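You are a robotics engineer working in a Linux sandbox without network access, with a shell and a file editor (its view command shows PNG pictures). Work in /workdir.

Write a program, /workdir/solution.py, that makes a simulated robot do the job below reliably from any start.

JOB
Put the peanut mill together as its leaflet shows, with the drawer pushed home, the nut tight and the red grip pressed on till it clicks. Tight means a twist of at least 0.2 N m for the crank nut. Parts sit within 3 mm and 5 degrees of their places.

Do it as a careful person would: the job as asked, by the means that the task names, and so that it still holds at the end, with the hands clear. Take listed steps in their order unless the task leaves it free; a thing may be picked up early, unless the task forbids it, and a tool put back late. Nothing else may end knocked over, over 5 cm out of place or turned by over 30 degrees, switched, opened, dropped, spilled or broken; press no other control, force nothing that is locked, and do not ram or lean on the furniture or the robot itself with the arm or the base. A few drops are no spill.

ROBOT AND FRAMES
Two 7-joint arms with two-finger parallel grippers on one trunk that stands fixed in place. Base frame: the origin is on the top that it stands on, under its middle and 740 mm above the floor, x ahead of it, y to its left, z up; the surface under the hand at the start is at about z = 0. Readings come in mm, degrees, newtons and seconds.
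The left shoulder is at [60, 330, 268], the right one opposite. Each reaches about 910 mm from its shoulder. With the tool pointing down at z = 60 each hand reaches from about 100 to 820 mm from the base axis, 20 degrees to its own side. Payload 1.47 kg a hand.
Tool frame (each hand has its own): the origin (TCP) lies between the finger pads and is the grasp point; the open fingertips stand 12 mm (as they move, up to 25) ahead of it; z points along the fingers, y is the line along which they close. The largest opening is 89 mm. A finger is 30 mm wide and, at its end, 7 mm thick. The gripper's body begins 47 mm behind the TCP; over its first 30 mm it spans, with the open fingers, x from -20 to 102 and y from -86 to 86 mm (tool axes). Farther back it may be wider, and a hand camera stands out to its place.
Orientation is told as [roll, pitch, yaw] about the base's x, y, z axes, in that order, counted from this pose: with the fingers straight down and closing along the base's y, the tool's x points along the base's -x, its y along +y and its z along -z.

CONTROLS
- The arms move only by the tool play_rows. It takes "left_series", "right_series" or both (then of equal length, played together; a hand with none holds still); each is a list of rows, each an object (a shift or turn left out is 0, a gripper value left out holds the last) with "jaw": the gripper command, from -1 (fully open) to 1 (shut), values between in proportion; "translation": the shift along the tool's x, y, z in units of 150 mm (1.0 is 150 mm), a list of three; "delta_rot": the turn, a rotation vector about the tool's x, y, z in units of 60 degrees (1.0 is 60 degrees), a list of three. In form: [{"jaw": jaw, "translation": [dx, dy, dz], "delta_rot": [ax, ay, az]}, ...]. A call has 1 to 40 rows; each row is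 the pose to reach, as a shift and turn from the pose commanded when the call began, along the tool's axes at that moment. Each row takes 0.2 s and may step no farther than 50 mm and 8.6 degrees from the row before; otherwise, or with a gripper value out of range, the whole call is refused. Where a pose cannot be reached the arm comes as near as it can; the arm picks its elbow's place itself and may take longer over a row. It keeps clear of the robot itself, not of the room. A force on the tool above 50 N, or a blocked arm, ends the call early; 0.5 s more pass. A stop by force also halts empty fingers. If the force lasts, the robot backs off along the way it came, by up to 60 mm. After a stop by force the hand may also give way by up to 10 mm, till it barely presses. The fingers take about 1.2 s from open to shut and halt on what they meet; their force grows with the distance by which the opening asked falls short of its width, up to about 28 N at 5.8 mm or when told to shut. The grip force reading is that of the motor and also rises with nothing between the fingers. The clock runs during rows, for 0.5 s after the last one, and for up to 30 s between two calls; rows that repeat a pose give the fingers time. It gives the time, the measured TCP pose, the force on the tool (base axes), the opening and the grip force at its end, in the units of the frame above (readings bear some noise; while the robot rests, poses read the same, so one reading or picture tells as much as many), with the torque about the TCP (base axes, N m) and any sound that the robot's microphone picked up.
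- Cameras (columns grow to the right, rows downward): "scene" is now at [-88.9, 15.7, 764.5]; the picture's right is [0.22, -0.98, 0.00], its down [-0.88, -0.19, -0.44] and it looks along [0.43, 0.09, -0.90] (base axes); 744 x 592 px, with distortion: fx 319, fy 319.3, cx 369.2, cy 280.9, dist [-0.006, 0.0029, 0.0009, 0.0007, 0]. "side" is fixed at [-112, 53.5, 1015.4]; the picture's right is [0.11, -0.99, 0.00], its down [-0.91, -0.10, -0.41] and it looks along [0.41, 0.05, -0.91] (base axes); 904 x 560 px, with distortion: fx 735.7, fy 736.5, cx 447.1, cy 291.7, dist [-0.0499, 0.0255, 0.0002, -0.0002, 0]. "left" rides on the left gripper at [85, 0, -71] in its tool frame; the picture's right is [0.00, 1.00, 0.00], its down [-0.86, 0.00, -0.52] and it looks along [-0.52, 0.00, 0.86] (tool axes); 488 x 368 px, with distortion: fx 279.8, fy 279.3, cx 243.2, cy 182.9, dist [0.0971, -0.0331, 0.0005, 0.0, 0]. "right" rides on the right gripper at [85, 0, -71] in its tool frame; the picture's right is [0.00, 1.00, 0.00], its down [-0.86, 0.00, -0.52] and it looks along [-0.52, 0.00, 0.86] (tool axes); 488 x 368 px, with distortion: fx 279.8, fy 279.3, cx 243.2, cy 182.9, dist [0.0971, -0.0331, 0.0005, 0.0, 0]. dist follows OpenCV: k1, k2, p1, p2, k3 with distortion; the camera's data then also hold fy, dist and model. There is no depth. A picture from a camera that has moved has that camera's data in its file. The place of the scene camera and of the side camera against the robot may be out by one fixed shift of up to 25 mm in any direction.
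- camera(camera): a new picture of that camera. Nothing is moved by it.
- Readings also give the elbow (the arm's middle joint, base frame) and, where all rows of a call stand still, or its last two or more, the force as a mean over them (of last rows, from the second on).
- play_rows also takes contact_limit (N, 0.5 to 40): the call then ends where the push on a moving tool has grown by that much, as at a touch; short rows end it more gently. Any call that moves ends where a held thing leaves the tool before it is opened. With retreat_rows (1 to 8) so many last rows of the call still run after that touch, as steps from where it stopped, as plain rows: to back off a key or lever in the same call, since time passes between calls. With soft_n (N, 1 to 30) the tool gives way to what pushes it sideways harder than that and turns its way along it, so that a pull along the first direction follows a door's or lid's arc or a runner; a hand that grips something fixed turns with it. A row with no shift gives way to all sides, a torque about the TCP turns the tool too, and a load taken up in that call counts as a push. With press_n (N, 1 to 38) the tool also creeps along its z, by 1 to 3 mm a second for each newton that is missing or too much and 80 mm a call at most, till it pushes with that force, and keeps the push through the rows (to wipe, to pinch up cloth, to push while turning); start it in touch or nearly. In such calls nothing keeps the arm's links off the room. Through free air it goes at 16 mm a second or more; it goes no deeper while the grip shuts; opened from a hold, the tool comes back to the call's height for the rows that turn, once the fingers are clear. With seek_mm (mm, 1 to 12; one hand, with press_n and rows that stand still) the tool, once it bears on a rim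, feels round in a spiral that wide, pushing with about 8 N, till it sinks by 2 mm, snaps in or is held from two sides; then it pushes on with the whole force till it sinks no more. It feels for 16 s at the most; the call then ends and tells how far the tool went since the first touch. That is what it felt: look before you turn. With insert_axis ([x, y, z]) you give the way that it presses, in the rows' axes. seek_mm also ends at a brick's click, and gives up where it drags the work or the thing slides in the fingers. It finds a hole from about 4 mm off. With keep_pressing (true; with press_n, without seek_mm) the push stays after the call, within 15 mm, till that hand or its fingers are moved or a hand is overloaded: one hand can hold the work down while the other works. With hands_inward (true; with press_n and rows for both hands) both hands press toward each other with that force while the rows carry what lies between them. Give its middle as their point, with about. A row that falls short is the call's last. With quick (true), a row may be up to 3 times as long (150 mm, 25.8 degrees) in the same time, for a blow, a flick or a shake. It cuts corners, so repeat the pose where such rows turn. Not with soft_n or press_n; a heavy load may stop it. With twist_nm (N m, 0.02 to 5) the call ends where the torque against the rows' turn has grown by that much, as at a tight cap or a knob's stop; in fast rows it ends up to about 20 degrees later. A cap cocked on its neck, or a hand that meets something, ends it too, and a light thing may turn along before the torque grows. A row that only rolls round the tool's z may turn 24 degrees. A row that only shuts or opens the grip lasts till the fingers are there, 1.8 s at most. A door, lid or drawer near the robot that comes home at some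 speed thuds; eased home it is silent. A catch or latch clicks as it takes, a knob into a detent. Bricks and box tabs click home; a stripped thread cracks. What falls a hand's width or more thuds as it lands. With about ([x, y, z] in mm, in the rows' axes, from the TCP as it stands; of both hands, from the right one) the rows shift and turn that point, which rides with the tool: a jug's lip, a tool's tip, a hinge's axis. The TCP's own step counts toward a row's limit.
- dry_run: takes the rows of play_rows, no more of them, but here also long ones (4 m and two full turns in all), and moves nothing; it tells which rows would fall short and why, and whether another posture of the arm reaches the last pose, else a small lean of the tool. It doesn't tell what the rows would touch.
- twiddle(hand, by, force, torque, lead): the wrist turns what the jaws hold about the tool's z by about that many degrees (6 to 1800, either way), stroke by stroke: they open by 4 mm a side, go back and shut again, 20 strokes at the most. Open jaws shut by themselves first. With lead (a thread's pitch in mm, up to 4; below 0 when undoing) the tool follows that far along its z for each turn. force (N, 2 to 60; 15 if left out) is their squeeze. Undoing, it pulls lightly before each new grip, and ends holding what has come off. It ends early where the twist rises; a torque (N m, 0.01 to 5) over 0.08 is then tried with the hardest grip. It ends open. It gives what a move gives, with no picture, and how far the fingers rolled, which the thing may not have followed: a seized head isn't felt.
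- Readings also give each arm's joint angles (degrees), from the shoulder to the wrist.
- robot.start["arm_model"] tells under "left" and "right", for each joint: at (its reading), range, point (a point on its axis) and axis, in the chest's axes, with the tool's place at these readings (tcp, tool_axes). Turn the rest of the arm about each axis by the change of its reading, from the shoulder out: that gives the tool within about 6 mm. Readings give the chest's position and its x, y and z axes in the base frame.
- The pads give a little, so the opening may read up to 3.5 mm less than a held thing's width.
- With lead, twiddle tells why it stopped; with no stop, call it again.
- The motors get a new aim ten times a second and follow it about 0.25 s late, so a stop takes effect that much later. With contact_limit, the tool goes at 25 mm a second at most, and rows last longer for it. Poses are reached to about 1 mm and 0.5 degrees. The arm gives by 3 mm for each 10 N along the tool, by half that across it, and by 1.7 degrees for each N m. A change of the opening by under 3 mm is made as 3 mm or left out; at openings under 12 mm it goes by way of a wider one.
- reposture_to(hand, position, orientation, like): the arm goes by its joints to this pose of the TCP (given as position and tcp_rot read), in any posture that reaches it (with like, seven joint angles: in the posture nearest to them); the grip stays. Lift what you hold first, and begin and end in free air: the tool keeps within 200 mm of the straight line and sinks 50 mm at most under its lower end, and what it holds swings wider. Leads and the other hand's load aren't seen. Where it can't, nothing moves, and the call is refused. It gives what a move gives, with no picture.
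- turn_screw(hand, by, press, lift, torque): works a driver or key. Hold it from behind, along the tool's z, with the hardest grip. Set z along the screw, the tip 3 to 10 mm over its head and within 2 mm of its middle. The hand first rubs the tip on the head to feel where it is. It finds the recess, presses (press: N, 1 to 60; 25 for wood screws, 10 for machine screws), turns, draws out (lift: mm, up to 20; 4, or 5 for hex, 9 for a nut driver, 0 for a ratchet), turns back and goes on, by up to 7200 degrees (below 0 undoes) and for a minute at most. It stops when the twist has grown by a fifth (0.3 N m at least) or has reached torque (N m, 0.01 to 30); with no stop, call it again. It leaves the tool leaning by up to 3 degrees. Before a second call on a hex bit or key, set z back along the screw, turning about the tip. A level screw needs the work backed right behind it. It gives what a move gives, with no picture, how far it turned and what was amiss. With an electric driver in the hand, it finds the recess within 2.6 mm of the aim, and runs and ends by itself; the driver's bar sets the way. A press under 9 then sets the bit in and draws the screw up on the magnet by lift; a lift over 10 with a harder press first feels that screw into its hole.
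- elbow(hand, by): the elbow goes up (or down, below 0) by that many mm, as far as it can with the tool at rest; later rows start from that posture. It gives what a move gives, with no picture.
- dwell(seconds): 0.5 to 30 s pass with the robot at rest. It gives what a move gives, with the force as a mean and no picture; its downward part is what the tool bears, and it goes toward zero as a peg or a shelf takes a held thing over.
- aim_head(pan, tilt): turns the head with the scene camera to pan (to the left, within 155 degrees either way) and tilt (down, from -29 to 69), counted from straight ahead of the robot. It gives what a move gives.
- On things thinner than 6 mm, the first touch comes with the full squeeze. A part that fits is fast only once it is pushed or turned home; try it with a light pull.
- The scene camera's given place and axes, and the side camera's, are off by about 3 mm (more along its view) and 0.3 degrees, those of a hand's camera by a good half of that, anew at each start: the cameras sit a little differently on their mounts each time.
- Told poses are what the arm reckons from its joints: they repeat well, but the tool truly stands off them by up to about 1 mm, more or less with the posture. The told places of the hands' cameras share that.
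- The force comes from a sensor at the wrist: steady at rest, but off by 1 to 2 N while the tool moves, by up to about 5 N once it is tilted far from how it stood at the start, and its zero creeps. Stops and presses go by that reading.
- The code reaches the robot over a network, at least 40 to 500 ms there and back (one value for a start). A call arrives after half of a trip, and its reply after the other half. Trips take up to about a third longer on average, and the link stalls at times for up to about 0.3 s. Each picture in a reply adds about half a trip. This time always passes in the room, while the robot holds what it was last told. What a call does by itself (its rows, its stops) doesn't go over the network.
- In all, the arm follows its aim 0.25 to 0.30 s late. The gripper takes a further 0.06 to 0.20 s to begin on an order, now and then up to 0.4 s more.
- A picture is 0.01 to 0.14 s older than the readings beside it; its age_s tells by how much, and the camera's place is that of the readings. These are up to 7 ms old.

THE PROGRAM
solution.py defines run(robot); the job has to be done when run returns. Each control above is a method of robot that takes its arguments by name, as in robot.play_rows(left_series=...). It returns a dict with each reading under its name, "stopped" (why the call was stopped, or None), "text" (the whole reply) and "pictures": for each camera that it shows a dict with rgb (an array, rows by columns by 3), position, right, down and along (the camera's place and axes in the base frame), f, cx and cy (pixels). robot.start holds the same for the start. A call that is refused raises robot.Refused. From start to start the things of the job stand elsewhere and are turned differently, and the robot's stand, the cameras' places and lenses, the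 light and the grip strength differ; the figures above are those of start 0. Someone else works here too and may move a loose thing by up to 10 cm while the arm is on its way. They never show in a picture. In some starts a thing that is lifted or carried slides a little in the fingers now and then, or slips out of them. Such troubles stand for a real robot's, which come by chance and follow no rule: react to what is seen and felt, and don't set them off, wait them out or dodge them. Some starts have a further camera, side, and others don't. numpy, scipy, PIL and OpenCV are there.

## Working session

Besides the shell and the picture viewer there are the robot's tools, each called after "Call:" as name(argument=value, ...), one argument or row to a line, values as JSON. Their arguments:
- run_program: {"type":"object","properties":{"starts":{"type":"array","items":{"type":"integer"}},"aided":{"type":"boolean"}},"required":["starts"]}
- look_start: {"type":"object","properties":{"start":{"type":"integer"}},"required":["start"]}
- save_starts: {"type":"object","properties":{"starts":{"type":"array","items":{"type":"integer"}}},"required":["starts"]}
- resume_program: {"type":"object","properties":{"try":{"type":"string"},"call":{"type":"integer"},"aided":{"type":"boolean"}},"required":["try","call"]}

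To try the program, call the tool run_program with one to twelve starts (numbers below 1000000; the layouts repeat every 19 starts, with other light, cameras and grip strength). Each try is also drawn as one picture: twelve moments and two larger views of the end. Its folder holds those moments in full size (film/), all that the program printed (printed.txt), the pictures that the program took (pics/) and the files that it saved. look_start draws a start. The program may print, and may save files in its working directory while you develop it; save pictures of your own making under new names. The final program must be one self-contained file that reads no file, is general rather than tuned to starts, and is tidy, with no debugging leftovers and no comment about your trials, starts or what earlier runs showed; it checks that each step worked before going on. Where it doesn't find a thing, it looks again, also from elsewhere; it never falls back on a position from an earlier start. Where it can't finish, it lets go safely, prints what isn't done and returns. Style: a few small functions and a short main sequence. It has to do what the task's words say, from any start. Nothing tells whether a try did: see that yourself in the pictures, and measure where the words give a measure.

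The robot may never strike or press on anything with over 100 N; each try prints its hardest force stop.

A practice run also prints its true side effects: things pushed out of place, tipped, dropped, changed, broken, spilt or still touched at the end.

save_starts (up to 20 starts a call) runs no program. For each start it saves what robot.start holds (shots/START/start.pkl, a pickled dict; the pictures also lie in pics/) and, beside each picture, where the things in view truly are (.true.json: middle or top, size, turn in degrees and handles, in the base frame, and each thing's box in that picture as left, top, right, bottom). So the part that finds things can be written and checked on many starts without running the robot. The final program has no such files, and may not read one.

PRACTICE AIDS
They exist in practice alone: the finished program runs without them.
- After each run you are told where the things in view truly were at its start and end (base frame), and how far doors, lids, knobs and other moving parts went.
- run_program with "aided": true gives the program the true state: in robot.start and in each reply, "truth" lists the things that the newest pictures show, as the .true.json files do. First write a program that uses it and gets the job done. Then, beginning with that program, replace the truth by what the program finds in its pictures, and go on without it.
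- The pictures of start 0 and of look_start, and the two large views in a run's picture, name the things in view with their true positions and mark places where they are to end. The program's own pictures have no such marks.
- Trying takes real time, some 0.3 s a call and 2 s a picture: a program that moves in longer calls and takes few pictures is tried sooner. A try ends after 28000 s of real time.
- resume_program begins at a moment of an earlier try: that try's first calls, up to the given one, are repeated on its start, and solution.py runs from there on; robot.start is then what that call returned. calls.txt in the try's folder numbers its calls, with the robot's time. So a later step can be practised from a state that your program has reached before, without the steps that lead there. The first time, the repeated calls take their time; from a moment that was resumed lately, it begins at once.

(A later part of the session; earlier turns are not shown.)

```bash
cd /workdir; python3 -c "
import pickle,json,glob
import numpy as np
from PIL import Image
for i in range(19):
    s=pickle.load(open(f'shots/{i}/start.pkl','rb'))
    print('---',i,list(s['pictures']),s['left_position'],s['right_position'],s['head pan, tilt'],s['chest position'],s['pictures']['scene']['position'])
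    T={}
    for f in glob.glob(f'shots/{i}/pics/*.true.json'):
        for t in json.load(open(f))['things']: T[t['name']]=t
    for n,t in T.items(): print('   ',n,t['centre'],t['size'],t['yaw'],t['tilt'],t['foot_top_z'],{k:v for k,v in t.items() if k not in ('name','centre','size','yaw','tilt','foot_top_z','box')})
"
```

```text
--- 0 ['scene', 'right', 'left', 'side'] [370.7, 127.4, 302.7] [290.6, -136.1, 340.5] [12.5, 64.1] [-0.1, 0.0, 267.9] [-88.9  15.7 764.5]
    peanut mill body [361.0, 30.0, 50.0] [140.0, 140.0, 76.0] -95.0 0 [12.0, 88.0] {}
    meal drawer [214.0, 185.0, 34.0] [70.0, 116.0, 43.0] -35.0 0 [12.0, 55.0] {}
    grinding ring [195.0, 42.0, 23.0] [52.0, 52.0, 22.0] -170.0 0 [12.0, 34.0] {}
    grinding spindle [348.0, -94.0, 22.0] [32.0, 32.0, 113.0] 63.0 97 [-7.0, 51.0] {}
    mill hopper [403.0, 380.0, 40.0] [100.0, 100.0, 56.0] 69.0 0 [12.0, 68.0] {}
    spindle guide [363.0, 199.0, 22.0] [109.0, 109.0, 20.0] 23.0 0 [12.0, 33.0] {}
    mill crank [481.0, -209.0, 24.0] [90.0, 21.0, 24.0] -44.0 0 [12.0, 36.0] {}
    crank nut [386.0, -248.0, 19.0] [28.0, 28.0, 14.0] -175.0 0 [12.0, 26.0] {}
    crank grip [120.0, -254.0, 13.0] [28.0, 28.0, 36.0] 63.0 83 [-6.0, 32.0] {}
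    peanut mill board [351.0, 65.0, 12.0] [760.0, 340.0, 23.0] -91.0 0 [0.0, 23.0] {}
    peanut mill leaflet [643.0, 82.0, 133.0] [420.0, 193.0, 265.0] -90.0 0 [0.0, 265.0] {}
--- 1 ['scene', 'right', 'left', 'side'] [432.7, 163.2, 287.4] [294.6, -125.9, 369.9] [-7.8, 56.8] [0.0, 0.0, 268.1] [-77.  -11.3 774.3]
    peanut mill body [332.0, 32.0, 50.0] [140.0, 140.0, 76.0] -93.0 0 [12.0, 88.0] {}
    meal drawer [245.0, 262.0, 34.0] [70.0, 116.0, 43.0] 98.0 0 [12.0, 55.0] {}
    grinding ring [214.0, -300.0, 23.0] [52.0, 52.0, 22.0] 77.0 0 [12.0, 34.0] {}
    grinding spindle [462.0, -186.0, 69.0] [32.0, 32.0, 113.0] 100.0 0 [12.0, 125.0] {}
    mill hopper [401.0, 317.0, 40.0] [100.0, 100.0, 56.0] 12.0 0 [12.0, 68.0] {}
    spindle guide [436.0, 181.0, 22.0] [109.0, 109.0, 20.0] -93.0 0 [12.0, 33.0] {}
    mill crank [440.0, -277.0, 24.0] [90.0, 21.0, 24.0] -23.0 0 [12.0, 36.0] {}
    crank nut [328.0, -118.0, 19.0] [28.0, 28.0, 14.0] -141.0 0 [12.0, 26.0] {}
    crank grip [228.0, 24.0, 25.0] [28.0, 28.0, 36.0] -55.0 82 [9.0, 41.0] {}
    peanut mill leaflet [646.0, 62.0, 133.0] [420.0, 193.0, 265.0] -90.0 0 [0.0, 265.0] {}
    peanut mill board [342.0, 31.0, 12.0] [760.0, 340.0, 23.0] -93.0 0 [0.0, 23.0] {}
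    roast peanut dish [452.0, -259.0, 649.0] [64.0, 71.0, 34.0] -90.0 0 [632.0, 666.0] {}
    lid finial [440.0, 67.0, 647.0] [30.0, 30.0, 29.0] -90.0 0 [632.0, 661.0] {}
    new year tray board [560.0, -103.0, 626.0] [760.0, 340.0, 12.0] -90.0 0 [620.0, 632.0] {}
    green pea dish [452.0, -353.0, 649.0] [64.0, 71.0, 34.0] -90.0 0 [632.0, 666.0] {}
    new year tray [580.0, -85.0, 643.0] [216.0, 216.0, 22.0] -90.0 0 [632.0, 654.0] {}
--- 2 ['scene', 'right', 'left', 'side'] [317.0, 48.8, 371.7] [333.0, -206.8, 383.7] [2.6, 62.4] [0.1, -0.1, 267.8] [-84.6   3.4 766.8]
    peanut mill body [378.0, -34.0, 50.0] [140.0, 140.0, 76.0] 90.0 0 [12.0, 88.0] {}
    meal drawer [228.0, 149.0, 34.0] [70.0, 116.0, 43.0] 125.0 0 [12.0, 55.0] {}
    grinding ring [192.0, -270.0, 20.0] [52.0, 52.0, 22.0] 57.0 25 [-5.0, 46.0] {}
    grinding spindle [369.0, -139.0, 69.0] [32.0, 32.0, 113.0] -137.0 0 [12.0, 125.0] {}
    mill hopper [364.0, 330.0, 40.0] [100.0, 100.0, 56.0] 170.0 0 [12.0, 68.0] {}
    spindle guide [455.0, 155.0, 22.0] [109.0, 109.0, 20.0] -90.0 0 [12.0, 33.0] {}
    mill crank [382.0, -320.0, 24.0] [90.0, 21.0, 24.0] -42.0 0 [12.0, 36.0] {}
    crank nut [392.0, -220.0, 19.0] [28.0, 28.0, 14.0] 160.0 0 [12.0, 26.0] {}
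    crank grip [231.0, 14.0, 25.0] [28.0, 28.0, 36.0] 133.0 82 [9.0, 41.0] {}
    lid finial [440.0, 17.0, 647.0] [30.0, 30.0, 29.0] -90.0 0 [632.0, 661.0] {}
    new year tray board [560.0, -153.0, 626.0] [760.0, 340.0, 12.0] -90.0 0 [620.0, 632.0] {}
    peanut mill board [370.0, 0.0, 12.0] [760.0, 340.0, 23.0] -90.0 0 [0.0, 23.0] {}
    window lid [590.0, 112.0, 661.0] [216.0, 216.0, 57.0] -90.0 0 [632.0, 689.0] {}
    peanut mill leaflet [643.0, -14.0, 133.0] [420.0, 193.0, 265.0] -90.0 0 [0.0, 265.0] {}
--- 3 ['scene', 'right', 'left', 'side'] [319.8, 20.8, 359.2] [365.8, -350.0, 308.6] [-3.6, 58.8] [0.1, 0.1, 267.9] [-79.2  -5.1 771.5]
    peanut mill body [319.0, -148.0, 50.0] [140.0, 140.0, 76.0] 149.0 0 [12.0, 88.0] {}
    meal drawer [265.0, 166.0, 34.0] [70.0, 116.0, 43.0] -175.0 0 [12.0, 55.0] {}
    grinding ring [305.0, -290.0, 23.0] [52.0, 52.0, 22.0] -178.0 0 [12.0, 34.0] {}
    grinding spindle [462.0, -130.0, 69.0] [32.0, 32.0, 113.0] 73.0 0 [12.0, 125.0] {}
    mill hopper [501.0, 337.0, 40.0] [100.0, 100.0, 56.0] -72.0 0 [12.0, 68.0] {}
    spindle guide [455.0, 155.0, 22.0] [109.0, 109.0, 20.0] -90.0 0 [12.0, 33.0] {}
    mill crank [493.0, -45.0, 24.0] [90.0, 21.0, 24.0] 79.0 0 [12.0, 36.0] {}
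    crank nut [518.0, -318.0, 19.0] [28.0, 28.0, 14.0] 131.0 0 [12.0, 26.0] {}
    crank grip [173.0, -337.0, 18.0] [28.0, 28.0, 36.0] -176.0 0 [0.0, 36.0] {}
    lid finial [440.0, 17.0, 647.0] [30.0, 30.0, 29.0] -90.0 0 [632.0, 661.0] {}
    roast peanut dish [452.0, -309.0, 649.0] [64.0, 71.0, 34.0] -90.0 0 [632.0, 666.0] {}
    green pea dish [452.0, -403.0, 649.0] [64.0, 71.0, 34.0] -90.0 0 [632.0, 666.0] {}
    peanut mill board [370.0, 0.0, 12.0] [760.0, 340.0, 23.0] -90.0 0 [0.0, 23.0] {}
    peanut roll dish [452.0, -497.0, 649.0] [64.0, 71.0, 34.0] -90.0 0 [632.0, 666.0] {}
    sesame ball dish [560.0, -309.0, 649.0] [64.0, 71.0, 34.0] -90.0 0 [632.0, 666.0] {}
    new year tray board [560.0, -153.0, 626.0] [760.0, 340.0, 12.0] -90.0 0 [620.0, 632.0] {}
--- 4 ['scene', 'right', 'left', 'side'] [313.1, 65.8, 298.3] [304.9, -246.4, 314.2] [2.8, 62.7] [-0.1, 0.1, 268.1] [-85.2   3.7 766.2]
    peanut mill body [377.0, -41.0, 50.0] [140.0, 140.0, 76.0] 113.0 0 [12.0, 88.0] {}
    meal drawer [138.0, 6.0, 31.0] [70.0, 116.0, 43.0] 174.0 18 [-2.0, 64.0] {}
    grinding ring [176.0, -289.0, 23.0] [52.0, 52.0, 22.0] 86.0 0 [12.0, 34.0] {}
    grinding spindle [472.0, -309.0, 69.0] [32.0, 32.0, 113.0] -65.0 0 [12.0, 125.0] {}
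    mill hopper [413.0, 348.0, 40.0] [100.0, 100.0, 56.0] -124.0 0 [12.0, 68.0] {}
    spindle guide [365.0, 131.0, 22.0] [109.0, 109.0, 20.0] 175.0 0 [12.0, 33.0] {}
    mill crank [279.0, -341.0, 24.0] [90.0, 21.0, 24.0] -17.0 0 [12.0, 36.0] {}
    crank nut [310.0, -186.0, 19.0] [28.0, 28.0, 14.0] 35.0 0 [12.0, 26.0] {}
    crank grip [162.0, -129.0, 25.0] [28.0, 28.0, 36.0] -109.0 83 [6.0, 44.0] {}
    peanut mill board [320.0, 0.0, 12.0] [760.0, 340.0, 23.0] -90.0 0 [0.0, 23.0] {}
    peanut mill leaflet [596.0, 56.0, 133.0] [420.0, 193.0, 265.0] -90.0 0 [0.0, 265.0] {}
    roast peanut dish [402.0, -309.0, 649.0] [64.0, 71.0, 34.0] -90.0 0 [632.0, 666.0] {}
    lid finial [390.0, 17.0, 647.0] [30.0, 30.0, 29.0] -90.0 0 [632.0, 661.0] {}
    new year tray board [510.0, -153.0, 626.0] [760.0, 340.0, 12.0] -90.0 0 [620.0, 632.0] {}
--- 5 ['scene', 'right', 'left', 'side'] [385.6, 256.7, 302.5] [454.8, -85.9, 278.4] [15.5, 59.7] [-0.1, 0.1, 268.0] [-83.4  21.3 770.3]
    peanut mill body [351.0, 83.0, 50.0] [140.0, 140.0, 76.0] 168.0 0 [12.0, 88.0] {}
    meal drawer [245.0, 325.0, 34.0] [70.0, 116.0, 43.0] 14.0 0 [12.0, 55.0] {}
    grinding ring [280.0, -231.0, 23.0] [52.0, 52.0, 22.0] -125.0 0 [12.0, 34.0] {}
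    grinding spindle [487.0, 87.0, 69.0] [32.0, 32.0, 113.0] 178.0 0 [12.0, 125.0] {}
    mill hopper [348.0, 487.0, 40.0] [100.0, 100.0, 56.0] 44.0 0 [12.0, 68.0] {}
    spindle guide [443.0, 325.0, 22.0] [109.0, 109.0, 20.0] -89.0 0 [12.0, 33.0] {}
    mill crank [348.0, -174.0, 24.0] [90.0, 21.0, 24.0] 100.0 0 [12.0, 36.0] {}
    crank nut [488.0, 35.0, 19.0] [28.0, 28.0, 14.0] -105.0 0 [12.0, 26.0] {}
    crank grip [202.0, 62.0, 25.0] [28.0, 28.0, 36.0] 158.0 82 [9.0, 41.0] {}
    peanut mill leaflet [642.0, 100.0, 133.0] [420.0, 193.0, 265.0] -90.0 0 [0.0, 265.0] {}
    peanut mill board [346.0, 118.0, 12.0] [760.0, 340.0, 23.0] -88.0 0 [0.0, 23.0] {}
    new year tray board [560.0, -53.0, 626.0] [760.0, 340.0, 12.0] -90.0 0 [620.0, 632.0] {}
    lid finial [440.0, 117.0, 647.0] [30.0, 30.0, 29.0] -90.0 0 [632.0, 661.0] {}
    new year tray [580.0, -35.0, 643.0] [216.0, 216.0, 22.0] -90.0 0 [632.0, 654.0] {}
    roast peanut dish [452.0, -209.0, 649.0] [64.0, 71.0, 34.0] -90.0 0 [632.0, 666.0] {}
    window lid [590.0, 212.0, 661.0] [216.0, 216.0, 57.0] -90.0 0 [632.0, 689.0] {}
--- 6 ['scene', 'right', 'left', 'side'] [311.4, 76.1, 384.0] [297.9, -254.5, 374.1] [-1.6, 59.6] [0.1, 0.2, 268.0] [-80.3  -2.3 770.5]
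    peanut mill body [358.0, -39.0, 50.0] [140.0, 140.0, 76.0] 45.0 0 [12.0, 88.0] {}
    meal drawer [316.0, 232.0, 34.0] [70.0, 116.0, 43.0] -81.0 0 [12.0, 55.0] {}
    grinding ring [195.0, -137.0, 23.0] [52.0, 52.0, 22.0] 2.0 0 [12.0, 34.0] {}
    grinding spindle [493.0, -148.0, 69.0] [32.0, 32.0, 113.0] -100.0 0 [12.0, 125.0] {}
    mill hopper [528.0, 289.0, 40.0] [100.0, 100.0, 56.0] 93.0 0 [12.0, 68.0] {}
    spindle guide [448.0, 157.0, 22.0] [109.0, 109.0, 20.0] -91.0 0 [12.0, 33.0] {}
    mill crank [356.0, -251.0, 24.0] [90.0, 21.0, 24.0] 152.0 0 [12.0, 36.0] {}
    crank nut [496.0, -45.0, 19.0] [28.0, 28.0, 14.0] -14.0 0 [12.0, 26.0] {}
    crank grip [267.0, -312.0, 25.0] [28.0, 28.0, 36.0] 139.0 82 [9.0, 41.0] {}
    lid finial [440.0, 17.0, 647.0] [30.0, 30.0, 29.0] -90.0 0 [632.0, 661.0] {}
    roast peanut dish [452.0, -309.0, 649.0] [64.0, 71.0, 34.0] -90.0 0 [632.0, 666.0] {}
    green pea dish [452.0, -403.0, 649.0] [64.0, 71.0, 34.0] -90.0 0 [632.0, 666.0] {}
    new year tray board [560.0, -153.0, 626.0] [760.0, 340.0, 12.0] -90.0 0 [620.0, 632.0] {}
    sesame ball dish [560.0, -309.0, 649.0] [64.0, 71.0, 34.0] -90.0 0 [632.0, 666.0] {}
    peanut mill board [361.0, 3.0, 12.0] [760.0, 340.0, 23.0] -91.0 0 [0.0, 23.0] {}
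    peanut roll dish [452.0, -497.0, 649.0] [64.0, 71.0, 34.0] -90.0 0 [632.0, 666.0] {}
--- 7 ['scene', 'right', 'left', 'side'] [431.0, 169.0, 274.4] [398.5, -234.5, 284.7] [-3.0, 60.6] [-0.0, -0.0, 268.0] [-81.8  -4.2 769.1]
    peanut mill body [359.0, 16.0, 50.0] [140.0, 140.0, 76.0] -63.0 0 [12.0, 88.0] {}
    meal drawer [261.0, 290.0, 34.0] [70.0, 116.0, 43.0] 47.0 0 [12.0, 55.0] {}
    grinding ring [207.0, -139.0, 23.0] [52.0, 52.0, 22.0] -50.0 0 [12.0, 34.0] {}
    grinding spindle [515.0, -211.0, 69.0] [32.0, 32.0, 113.0] 117.0 0 [12.0, 125.0] {}
    mill hopper [474.0, 372.0, 40.0] [100.0, 100.0, 56.0] 146.0 0 [12.0, 68.0] {}
    spindle guide [460.0, 187.0, 22.0] [109.0, 109.0, 20.0] -94.0 0 [12.0, 33.0] {}
    mill crank [451.0, -287.0, 24.0] [90.0, 21.0, 24.0] -49.0 0 [12.0, 36.0] {}
    crank nut [485.0, 18.0, 19.0] [28.0, 28.0, 14.0] 39.0 0 [12.0, 26.0] {}
    crank grip [142.0, -181.0, 13.0] [28.0, 28.0, 36.0] -28.0 83 [-9.0, 35.0] {}
    peanut mill board [362.0, 44.0, 12.0] [760.0, 340.0, 23.0] -90.0 0 [0.0, 23.0] {}
    peanut mill leaflet [642.0, 50.0, 133.0] [420.0, 193.0, 265.0] -90.0 0 [0.0, 265.0] {}
    lid finial [440.0, 67.0, 647.0] [30.0, 30.0, 29.0] -90.0 0 [632.0, 661.0] {}
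    new year tray board [560.0, -103.0, 626.0] [760.0, 340.0, 12.0] -90.0 0 [620.0, 632.0] {}
--- 8 ['scene', 'right', 'left', 'side'] [311.5, 76.2, 383.1] [346.9, -181.9, 319.1] [2.8, 62.0] [0.0, 0.0, 268.0] [-84.    3.7 767.1]
    peanut mill body [412.0, -31.0, 50.0] [140.0, 140.0, 76.0] -11.0 0 [12.0, 88.0] {}
    meal drawer [307.0, 238.0, 34.0] [70.0, 116.0, 43.0] 146.0 0 [12.0, 55.0] {}
    grinding ring [176.0, 81.0, 18.0] [52.0, 52.0, 22.0] 90.0 16 [0.0, 35.0] {}
    grinding spindle [511.0, -119.0, 22.0] [32.0, 32.0, 113.0] 136.0 97 [-7.0, 51.0] {}
    mill hopper [485.0, 317.0, 40.0] [100.0, 100.0, 56.0] 100.0 0 [12.0, 68.0] {}
    spindle guide [451.0, 160.0, 22.0] [109.0, 109.0, 20.0] -90.0 0 [12.0, 33.0] {}
    mill crank [429.0, -291.0, 24.0] [90.0, 21.0, 24.0] 79.0 0 [12.0, 36.0] {}
    crank nut [318.0, -336.0, 19.0] [28.0, 28.0, 14.0] -147.0 0 [12.0, 26.0] {}
    crank grip [117.0, -218.0, 13.0] [28.0, 28.0, 36.0] -43.0 83 [-6.0, 32.0] {}
    lid finial [440.0, 17.0, 647.0] [30.0, 30.0, 29.0] -90.0 0 [632.0, 661.0] {}
    peanut mill board [366.0, 5.0, 12.0] [760.0, 340.0, 23.0] -90.0 0 [0.0, 23.0] {}
    roast peanut dish [452.0, -309.0, 649.0] [64.0, 71.0, 34.0] -90.0 0 [632.0, 666.0] {}
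    new year tray board [560.0, -153.0, 626.0] [760.0, 340.0, 12.0] -90.0 0 [620.0, 632.0] {}
    green pea dish [452.0, -403.0, 649.0] [64.0, 71.0, 34.0] -90.0 0 [632.0, 666.0] {}
    peanut mill leaflet [642.0, 0.0, 133.0] [420.0, 193.0, 265.0] -90.0 0 [0.0, 265.0] {}
--- 9 ['scene', 'right', 'left', 'side'] [315.2, 57.1, 382.7] [304.8, -245.5, 382.8] [-0.5, 61.3] [-0.1, -0.1, 268.1] [-8.290e+01 -7.000e-01  7.681e+02]
    peanut mill body [360.0, 0.0, 50.0] [140.0, 140.0, 76.0] -90.0 0 [12.0, 88.0] {}
    meal drawer [283.0, 163.0, 34.0] [70.0, 116.0, 43.0] 144.0 0 [12.0, 55.0] {}
    grinding ring [259.0, -125.0, 23.0] [52.0, 52.0, 22.0] 10.0 0 [12.0, 34.0] {}
    grinding spindle [367.0, -344.0, 69.0] [32.0, 32.0, 113.0] 72.0 0 [12.0, 125.0] {}
    mill hopper [459.0, 330.0, 40.0] [100.0, 100.0, 56.0] -153.0 0 [12.0, 68.0] {}
    spindle guide [455.0, 155.0, 22.0] [109.0, 109.0, 20.0] -90.0 0 [12.0, 33.0] {}
    mill crank [430.0, -329.0, 24.0] [90.0, 21.0, 24.0] 67.0 0 [12.0, 36.0] {}
    crank nut [351.0, -116.0, 19.0] [28.0, 28.0, 14.0] 87.0 0 [12.0, 26.0] {}
    crank grip [164.0, -352.0, 13.0] [28.0, 28.0, 36.0] 73.0 83 [-6.0, 32.0] {}
    roast peanut dish [452.0, -309.0, 649.0] [64.0, 71.0, 34.0] -90.0 0 [632.0, 666.0] {}
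    new year tray board [560.0, -153.0, 626.0] [760.0, 340.0, 12.0] -90.0 0 [620.0, 632.0] {}
    peanut mill board [370.0, 0.0, 12.0] [760.0, 340.0, 23.0] -90.0 0 [0.0, 23.0] {}
    peanut mill leaflet [642.0, 0.0, 133.0] [420.0, 193.0, 265.0] -90.0 0 [0.0, 265.0] {}
--- 10 ['scene', 'right', 'left', 'side'] [401.9, 230.5, 281.9] [368.0, -133.6, 290.1] [-6.4, 62.2] [-0.1, 0.1, 268.2] [-84.7  -8.4 767. ]
    peanut mill body [310.0, 0.0, 50.0] [140.0, 140.0, 76.0] -90.0 0 [12.0, 88.0] {}
    meal drawer [194.0, 141.0, 34.0] [70.0, 116.0, 43.0] 78.0 0 [12.0, 55.0] {}
    grinding ring [190.0, -6.0, 23.0] [52.0, 52.0, 22.0] -168.0 0 [12.0, 34.0] {}
    grinding spindle [280.0, -339.0, 69.0] [32.0, 32.0, 113.0] -133.0 0 [12.0, 125.0] {}
    mill hopper [430.0, 316.0, 40.0] [100.0, 100.0, 56.0] 74.0 0 [12.0, 68.0] {}
    spindle guide [405.0, 155.0, 22.0] [109.0, 109.0, 20.0] -90.0 0 [12.0, 33.0] {}
    mill crank [449.0, -123.0, 24.0] [90.0, 21.0, 24.0] 97.0 0 [12.0, 36.0] {}
    crank nut [360.0, -234.0, 19.0] [28.0, 28.0, 14.0] -48.0 0 [12.0, 26.0] {}
    crank grip [181.0, -66.0, 25.0] [28.0, 28.0, 36.0] 178.0 82 [9.0, 41.0] {}
    peanut mill board [320.0, 0.0, 12.0] [760.0, 340.0, 23.0] -90.0 0 [0.0, 23.0] {}
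    peanut mill leaflet [592.0, 0.0, 133.0] [420.0, 193.0, 265.0] -90.0 0 [0.0, 265.0] {}
    new year tray board [510.0, -153.0, 626.0] [760.0, 340.0, 12.0] -90.0 0 [620.0, 632.0] {}
    window lid [540.0, 112.0, 661.0] [216.0, 216.0, 57.0] -90.0 0 [632.0, 689.0] {}
--- 11 ['scene', 'right', 'left', 'side'] [314.1, 63.4, 384.3] [324.9, -219.2, 382.7] [2.1, 58.9] [-0.2, 0.0, 267.9] [-79.2   3.  771.5]
    peanut mill body [375.0, -30.0, 50.0] [140.0, 140.0, 76.0] 167.0 0 [12.0, 88.0] {}
    meal drawer [258.0, 183.0, 34.0] [70.0, 116.0, 43.0] -75.0 0 [12.0, 55.0] {}
    grinding ring [225.0, -35.0, 23.0] [52.0, 52.0, 22.0] -45.0 0 [12.0, 34.0] {}
    grinding spindle [508.0, 23.0, 69.0] [32.0, 32.0, 113.0] 148.0 0 [12.0, 125.0] {}
    mill hopper [322.0, 319.0, 40.0] [100.0, 100.0, 56.0] -131.0 0 [12.0, 68.0] {}
    spindle guide [455.0, 155.0, 22.0] [109.0, 109.0, 20.0] -90.0 0 [12.0, 33.0] {}
    mill crank [326.0, -157.0, 24.0] [90.0, 21.0, 24.0] -165.0 0 [12.0, 36.0] {}
    crank nut [485.0, -347.0, 19.0] [28.0, 28.0, 14.0] -147.0 0 [12.0, 26.0] {}
    crank grip [286.0, -361.0, 25.0] [28.0, 28.0, 36.0] 73.0 82 [9.0, 41.0] {}
    roast peanut dish [452.0, -309.0, 649.0] [64.0, 71.0, 34.0] -90.0 0 [632.0, 666.0] {}
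    new year tray board [560.0, -153.0, 626.0] [760.0, 340.0, 12.0] -90.0 0 [620.0, 632.0] {}
    peanut mill board [370.0, 0.0, 12.0] [760.0, 340.0, 23.0] -90.0 0 [0.0, 23.0] {}
    peanut mill leaflet [642.0, 0.0, 133.0] [420.0, 193.0, 265.0] -90.0 0 [0.0, 265.0] {}
--- 12 ['scene', 'right', 'left', 'side'] [384.7, 71.6, 295.9] [334.8, -202.9, 350.1] [6.2, 61.7] [0.0, -0.0, 268.0] [-83.9   8.3 767.6]
    peanut mill body [337.0, -41.0, 50.0] [140.0, 140.0, 76.0] 114.0 0 [12.0, 88.0] {}
    meal drawer [292.0, 193.0, 34.0] [70.0, 116.0, 43.0] 64.0 0 [12.0, 55.0] {}
    grinding ring [183.0, -171.0, 18.0] [52.0, 52.0, 22.0] 124.0 18 [-4.0, 40.0] {}
    grinding spindle [479.0, -92.0, 69.0] [32.0, 32.0, 113.0] -135.0 0 [12.0, 125.0] {}
    mill hopper [337.0, 339.0, 40.0] [100.0, 100.0, 56.0] 77.0 0 [12.0, 68.0] {}
    spindle guide [466.0, 179.0, 22.0] [109.0, 109.0, 20.0] 5.0 0 [12.0, 33.0] {}
    mill crank [355.0, -320.0, 24.0] [90.0, 21.0, 24.0] -170.0 0 [12.0, 36.0] {}
    crank nut [320.0, -216.0, 19.0] [28.0, 28.0, 14.0] 107.0 0 [12.0, 26.0] {}
    crank grip [164.0, -19.0, 13.0] [28.0, 28.0, 36.0] 155.0 80 [-8.0, 34.0] {}
    peanut mill board [370.0, 0.0, 12.0] [760.0, 340.0, 23.0] -90.0 0 [0.0, 23.0] {}
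    roast peanut dish [452.0, -309.0, 649.0] [64.0, 71.0, 34.0] -90.0 0 [632.0, 666.0] {}
    peanut mill leaflet [642.0, 0.0, 133.0] [420.0, 193.0, 265.0] -90.0 0 [0.0, 265.0] {}
    new year tray board [560.0, -153.0, 626.0] [760.0, 340.0, 12.0] -90.0 0 [620.0, 632.0] {}
    green pea dish [452.0, -403.0, 649.0] [64.0, 71.0, 34.0] -90.0 0 [632.0, 666.0] {}
--- 13 ['scene', 'right', 'left', 'side'] [390.8, 21.0, 299.2] [382.0, -373.4, 285.9] [-9.2, 59.3] [-0.0, 0.0, 268.1] [-80.8 -12.9 770.9]
    peanut mill body [319.0, -336.0, 50.0] [140.0, 140.0, 76.0] -38.0 0 [12.0, 88.0] {}
    meal drawer [299.0, 29.0, 34.0] [70.0, 116.0, 43.0] 104.0 0 [12.0, 55.0] {}
    grinding ring [207.0, -170.0, 23.0] [52.0, 52.0, 22.0] -79.0 0 [12.0, 34.0] {}
    grinding spindle [392.0, -186.0, 69.0] [32.0, 32.0, 113.0] -130.0 0 [12.0, 125.0] {}
    mill hopper [467.0, 293.0, 40.0] [100.0, 100.0, 56.0] -113.0 0 [12.0, 68.0] {}
    spindle guide [455.0, 155.0, 22.0] [109.0, 109.0, 20.0] -90.0 0 [12.0, 33.0] {}
    mill crank [492.0, -277.0, 24.0] [90.0, 21.0, 24.0] 33.0 0 [12.0, 36.0] {}
    crank nut [516.0, -159.0, 19.0] [28.0, 28.0, 14.0] -83.0 0 [12.0, 26.0] {}
    crank grip [224.0, -63.0, 25.0] [28.0, 28.0, 36.0] 19.0 82 [9.0, 41.0] {}
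    peanut mill board [370.0, 0.0, 12.0] [760.0, 340.0, 23.0] -90.0 0 [0.0, 23.0] {}
    peanut mill leaflet [647.0, -4.0, 133.0] [420.0, 193.0, 265.0] -91.0 0 [0.0, 265.0] {}
    lid finial [440.0, 17.0, 647.0] [30.0, 30.0, 29.0] -90.0 0 [632.0, 661.0] {}
    green pea dish [452.0, -403.0, 649.0] [64.0, 71.0, 34.0] -90.0 0 [632.0, 666.0] {}
    roast peanut dish [452.0, -309.0, 649.0] [64.0, 71.0, 34.0] -90.0 0 [632.0, 666.0] {}
    new year tray board [560.0, -153.0, 626.0] [760.0, 340.0, 12.0] -90.0 0 [620.0, 632.0] {}
    new year tray [580.0, -135.0, 643.0] [216.0, 216.0, 22.0] -90.0 0 [632.0, 654.0] {}
--- 14 ['scene', 'right', 'left', 'side'] [306.9, 89.4, 383.4] [298.4, -652.0, 292.2] [-4.0, 59.7] [0.1, -0.2, 267.9] [-80.5  -5.5 770.4]
    peanut mill body [395.0, -13.0, 50.0] [140.0, 140.0, 76.0] 44.0 0 [12.0, 88.0] {}
    meal drawer [201.0, -60.0, 34.0] [70.0, 116.0, 43.0] 168.0 0 [12.0, 55.0] {}
    grinding ring [260.0, -221.0, 23.0] [52.0, 52.0, 22.0] 90.0 0 [12.0, 34.0] {}
    grinding spindle [488.0, -283.0, 69.0] [32.0, 32.0, 113.0] -124.0 0 [12.0, 125.0] {}
    mill hopper [467.0, 303.0, 40.0] [100.0, 100.0, 56.0] 79.0 0 [12.0, 68.0] {}
    spindle guide [432.0, 155.0, 22.0] [109.0, 109.0, 20.0] -88.0 0 [12.0, 33.0] {}
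    mill crank [392.0, -151.0, 24.0] [90.0, 21.0, 24.0] 17.0 0 [12.0, 36.0] {}
    crank nut [334.0, -249.0, 19.0] [28.0, 28.0, 14.0] -31.0 0 [12.0, 26.0] {}
    crank grip [226.0, -307.0, 25.0] [28.0, 28.0, 36.0] -80.0 82 [9.0, 41.0] {}
    lid finial [440.0, 17.0, 647.0] [30.0, 30.0, 29.0] -90.0 0 [632.0, 661.0] {}
    peanut mill board [353.0, -4.0, 12.0] [760.0, 340.0, 23.0] -88.0 0 [0.0, 23.0] {}
    window lid [590.0, 112.0, 661.0] [216.0, 216.0, 57.0] -90.0 0 [632.0, 689.0] {}
    peanut roll dish [452.0, -497.0, 649.0] [64.0, 71.0, 34.0] -90.0 0 [632.0, 666.0] {}
    new year tray board [560.0, -153.0, 626.0] [760.0, 340.0, 12.0] -90.0 0 [620.0, 632.0] {}
    new year tray [580.0, -135.0, 643.0] [216.0, 216.0, 22.0] -90.0 0 [632.0, 654.0] {}
--- 15 ['scene', 'right', 'left', 'side'] [319.6, 21.6, 311.8] [346.4, -373.6, 332.0] [-2.1, 60.9] [-0.1, -0.1, 268.0] [-82.3  -2.9 768.6]
    peanut mill body [437.0, -92.0, 50.0] [140.0, 140.0, 76.0] 8.0 0 [12.0, 88.0] {}
    meal drawer [207.0, 115.0, 34.0] [70.0, 116.0, 43.0] -122.0 0 [12.0, 55.0] {}
    grinding ring [307.0, -285.0, 23.0] [52.0, 52.0, 22.0] 104.0 0 [12.0, 34.0] {}
    grinding spindle [415.0, -310.0, 69.0] [32.0, 32.0, 113.0] 102.0 0 [12.0, 125.0] {}
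    mill hopper [347.0, 257.0, 40.0] [100.0, 100.0, 56.0] 21.0 0 [12.0, 68.0] {}
    spindle guide [496.0, 278.0, 22.0] [109.0, 109.0, 20.0] -111.0 0 [12.0, 33.0] {}
    mill crank [442.0, -388.0, 24.0] [90.0, 21.0, 24.0] 3.0 0 [12.0, 36.0] {}
    crank nut [313.0, -69.0, 19.0] [28.0, 28.0, 14.0] -81.0 0 [12.0, 26.0] {}
    crank grip [175.0, -195.0, 18.0] [28.0, 28.0, 36.0] -150.0 0 [0.0, 36.0] {}
    peanut mill board [370.0, -50.0, 12.0] [760.0, 340.0, 23.0] -90.0 0 [0.0, 23.0] {}
    lid finial [440.0, -33.0, 647.0] [30.0, 30.0, 29.0] -90.0 0 [632.0, 661.0] {}
    peanut mill leaflet [642.0, -50.0, 133.0] [420.0, 193.0, 265.0] -90.0 0 [0.0, 265.0] {}
    new year tray board [560.0, -203.0, 626.0] [760.0, 340.0, 12.0] -90.0 0 [620.0, 632.0] {}
    window lid [590.0, 62.0, 661.0] [216.0, 216.0, 57.0] -90.0 0 [632.0, 689.0] {}
--- 16 ['scene', 'right', 'left', 'side'] [406.4, 221.1, 290.1] [386.7, -65.9, 274.0] [13.2, 64.9] [-0.1, 0.1, 268.1] [-90.6  16.3 763.5]
    peanut mill body [301.0, 70.0, 50.0] [140.0, 140.0, 76.0] -90.0 0 [12.0, 88.0] {}
    meal drawer [146.0, -64.0, 34.0] [70.0, 116.0, 43.0] 10.0 0 [12.0, 55.0] {}
    grinding ring [136.0, -177.0, 21.0] [52.0, 52.0, 22.0] -103.0 26 [-3.0, 44.0] {}
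    grinding spindle [342.0, -44.0, 69.0] [32.0, 32.0, 113.0] 88.0 0 [12.0, 125.0] {}
    mill hopper [348.0, 371.0, 40.0] [100.0, 100.0, 56.0] -7.0 0 [12.0, 68.0] {}
    spindle guide [224.0, 358.0, 22.0] [109.0, 109.0, 20.0] -1.0 0 [12.0, 33.0] {}
    mill crank [321.0, -127.0, 24.0] [90.0, 21.0, 24.0] -114.0 0 [12.0, 36.0] {}
    crank nut [381.0, -164.0, 19.0] [28.0, 28.0, 14.0] 168.0 0 [12.0, 26.0] {}
    crank grip [195.0, 41.0, 25.0] [28.0, 28.0, 36.0] 175.0 83 [6.0, 44.0] {}
    peanut mill leaflet [592.0, 50.0, 133.0] [420.0, 193.0, 265.0] -90.0 0 [0.0, 265.0] {}
    peanut mill board [311.0, 70.0, 12.0] [760.0, 340.0, 23.0] -90.0 0 [0.0, 23.0] {}
    new year tray board [510.0, -103.0, 626.0] [760.0, 340.0, 12.0] -90.0 0 [620.0, 632.0] {}
    roast peanut dish [402.0, -259.0, 649.0] [64.0, 71.0, 34.0] -90.0 0 [632.0, 666.0] {}
--- 17 ['scene', 'right', 'left', 'side'] [373.6, 116.9, 276.5] [293.1, -129.7, 320.3] [5.2, 64.0] [0.0, 0.2, 267.9] [-87.4   6.6 764.6]
    peanut mill body [373.0, 19.0, 50.0] [140.0, 140.0, 76.0] 115.0 0 [12.0, 88.0] {}
    meal drawer [239.0, 208.0, 34.0] [70.0, 116.0, 43.0] -166.0 0 [12.0, 55.0] {}
    grinding ring [131.0, -180.0, 18.0] [52.0, 52.0, 22.0] 107.0 17 [-2.0, 38.0] {}
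    grinding spindle [375.0, -298.0, 69.0] [32.0, 32.0, 113.0] -72.0 0 [12.0, 125.0] {}
    mill hopper [295.0, 371.0, 40.0] [100.0, 100.0, 56.0] 116.0 0 [12.0, 68.0] {}
    spindle guide [405.0, 205.0, 22.0] [109.0, 109.0, 20.0] -90.0 0 [12.0, 33.0] {}
    mill crank [312.0, -134.0, 24.0] [90.0, 21.0, 24.0] -58.0 0 [12.0, 36.0] {}
    crank nut [282.0, -292.0, 19.0] [28.0, 28.0, 14.0] -12.0 0 [12.0, 26.0] {}
    crank grip [239.0, -144.0, 25.0] [28.0, 28.0, 36.0] -96.0 82 [9.0, 41.0] {}
    peanut mill board [320.0, 50.0, 12.0] [760.0, 340.0, 23.0] -90.0 0 [0.0, 23.0] {}
    peanut mill leaflet [592.0, 50.0, 133.0] [420.0, 193.0, 265.0] -90.0 0 [0.0, 265.0] {}
    new year tray board [510.0, -103.0, 626.0] [760.0, 340.0, 12.0] -90.0 0 [620.0, 632.0] {}
--- 18 ['scene', 'right', 'left', 'side'] [306.5, 92.2, 383.3] [317.4, -229.0, 382.8] [1.7, 61.1] [-0.1, -0.1, 268.0] [-82.6   2.3 768.3]
    peanut mill body [407.0, -41.0, 50.0] [140.0, 140.0, 76.0] -172.0 0 [12.0, 88.0] {}
    meal drawer [204.0, 152.0, 34.0] [70.0, 116.0, 43.0] -157.0 0 [12.0, 55.0] {}
    grinding ring [213.0, -326.0, 23.0] [52.0, 52.0, 22.0] 136.0 0 [12.0, 34.0] {}
    grinding spindle [409.0, -261.0, 69.0] [32.0, 32.0, 113.0] 2.0 0 [12.0, 125.0] {}
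    mill hopper [460.0, 310.0, 40.0] [100.0, 100.0, 56.0] 151.0 0 [12.0, 68.0] {}
    spindle guide [455.0, 155.0, 22.0] [109.0, 109.0, 20.0] -90.0 0 [12.0, 33.0] {}
    mill crank [385.0, -181.0, 24.0] [90.0, 21.0, 24.0] 169.0 0 [12.0, 36.0] {}
    crank nut [385.0, -348.0, 19.0] [28.0, 28.0, 14.0] -26.0 0 [12.0, 26.0] {}
    crank grip [174.0, -104.0, 13.0] [28.0, 28.0, 36.0] 110.0 83 [-9.0, 35.0] {}
    new year tray board [560.0, -153.0, 626.0] [760.0, 340.0, 12.0] -90.0 0 [620.0, 632.0] {}
    peanut mill board [370.0, 0.0, 12.0] [760.0, 340.0, 23.0] -90.0 0 [0.0, 23.0] {}
```

```bash
cd /workdir; mkdir -p v; python3 -c "
from PIL import Image
for k in range(0,19,4):
    W=Image.new('RGB',(1808,1120))
    for j,i in enumerate(range(k,min(k+4,19))):
        im=Image.open(f'shots/{i}/pics/000_side.png').resize((904,560))
        W.paste(im,((j%2)*904,(j//2)*560))
    W.save(f'v/side{k}.png')
"; python3 -c "import cv2,scipy,numpy;print(cv2.__version__,scipy.__version__,numpy.__version__)"; python3 --version; pip list 2>/dev/null
```

```text
4.12.0 1.16.1 2.3.5
Python 3.13.15
```

View /workdir/v/side0.png

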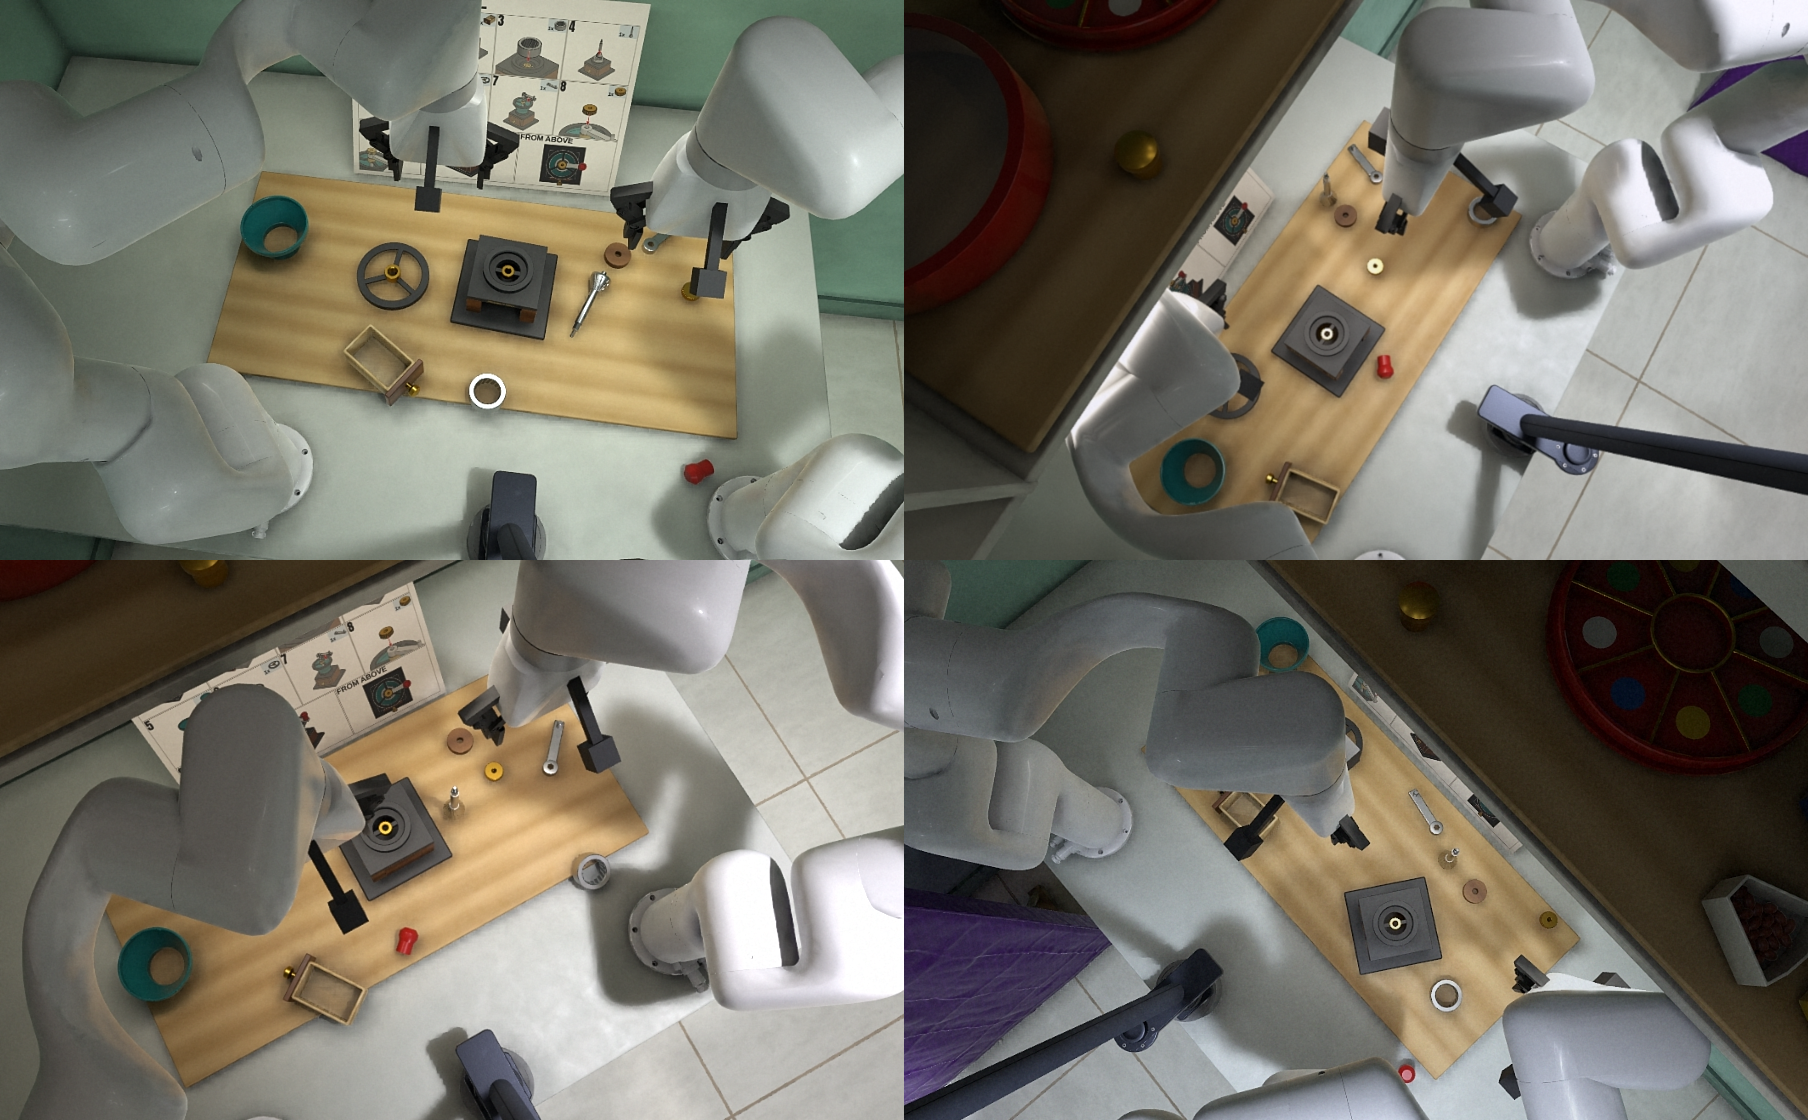

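View /workdir/v/side4.png

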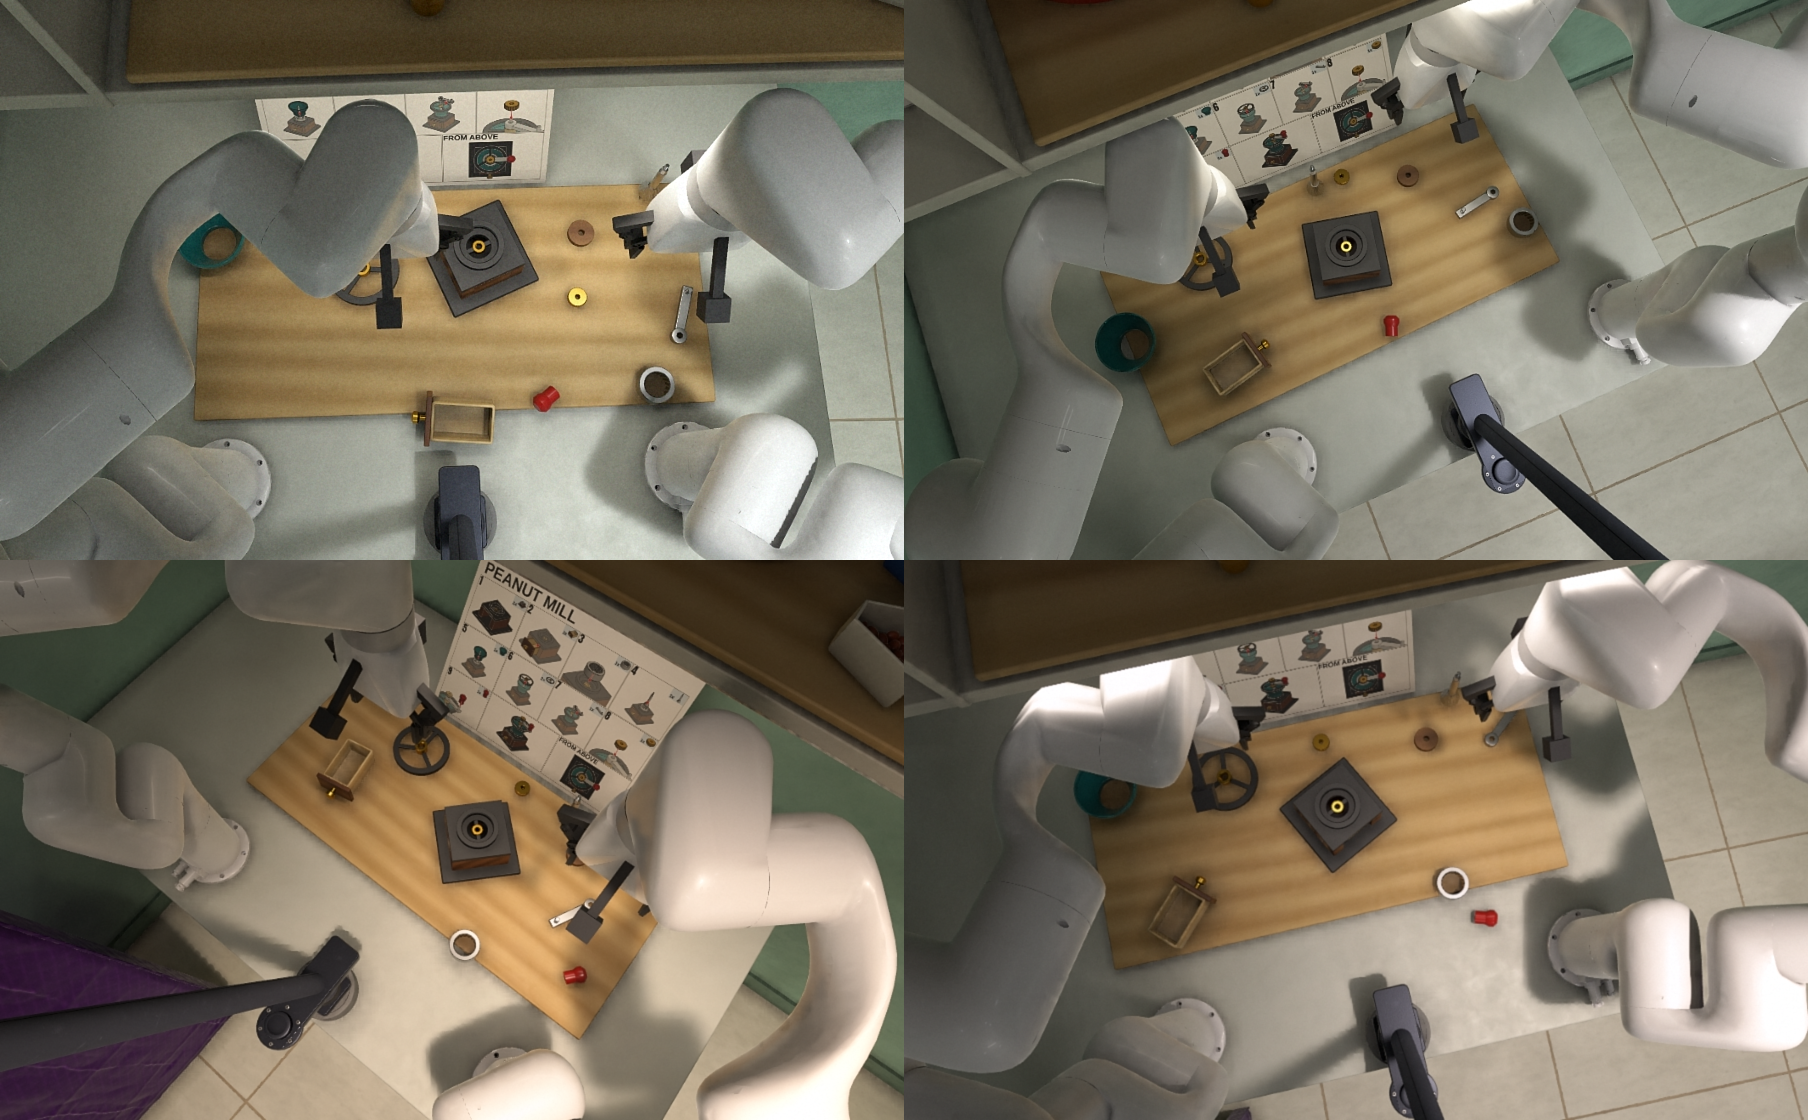

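```bash
mkdir -p /workdir/dev; cd /workdir; cat > dev/lib0.py <<'EOF'
import numpy as np, cv2, json, pickle
from scipy.spatial.transform import Rotation as Rot
DOWN = np.diag([-1.0, 1.0, -1.0])
def rpy(r=0,p=0,y=0): return Rot.from_euler('xyz',[r,p,y],degrees=True).as_matrix()@DOWN
class Arm:
    def __init__(s, robot, side):
        s.robot, s.side = robot, side
        s.read(robot.start); s.jaw=None
    def read(s, r):
        s.r=r
        s.p=np.array(r[s.side+'_position'],float); s.R=rpy(*r[s.side+'_tcp_rot'])
        s.f=np.array(r[s.side+'_wrist_force']); s.w=r[s.side+'_gripper_width']
        return r
    def go(s,p=None,R=None,jaw=None,step=40,turn=8,**kw):
        p=s.p if p is None else np.array(p,float); R=s.R if R is None else R
        while True:
            d=s.R.T@(p-s.p); rv=Rot.from_matrix(s.R.T@R).as_rotvec(degrees=True)
            n=max(1,int(np.ceil(max(np.linalg.norm(d)/step,np.linalg.norm(rv)/turn))))
            rows=[dict(translation=list(d*k/n/150),delta_rot=list(rv*k/n/60)) for k in range(1,min(n,40)+1)]
            if jaw is not None:
                for r in rows: r['jaw']=jaw
            r=s.read(s.robot.play_rows(**{s.side+'_series':rows},**kw))
            if n<=40 or r['stopped']: return r
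    def snap(s,name=None):
        r=s.robot.camera(camera=s.side); c=r['pictures'][s.side]
        return c
CAM=np.array([85,0,-71.]); ALONG=np.array([-0.5157,0,0.8568])
def view(arm,target,R,dist):
    return arm.go(np.array(target)-R@(ALONG*dist+CAM),R)
EOF
cat dev/lib0.py > solution.py; cat >> solution.py <<'EOF'
def run(robot):
    L=Arm(robot,'left'); Rr=Arm(robot,'right')
    Rr.go([250,-350,300])
    r=L.go([370,82,290])
    print(r['text']); print(list(r), list(r.get('pictures',{})))
    R=rpy(0,-30,0)
    view(L,[615,82,125],R,330); r=robot.camera(camera='left'); print(r['text'])
    for s in (200,100):
      for y in (230,82,-66):
        view(L,[546+s*0.454,y,s*0.891-25],R,185); L.snap()
    L.go([380,82,280],rpy())
    robot.camera(camera='side')
EOF
```

```text
(no output)
```

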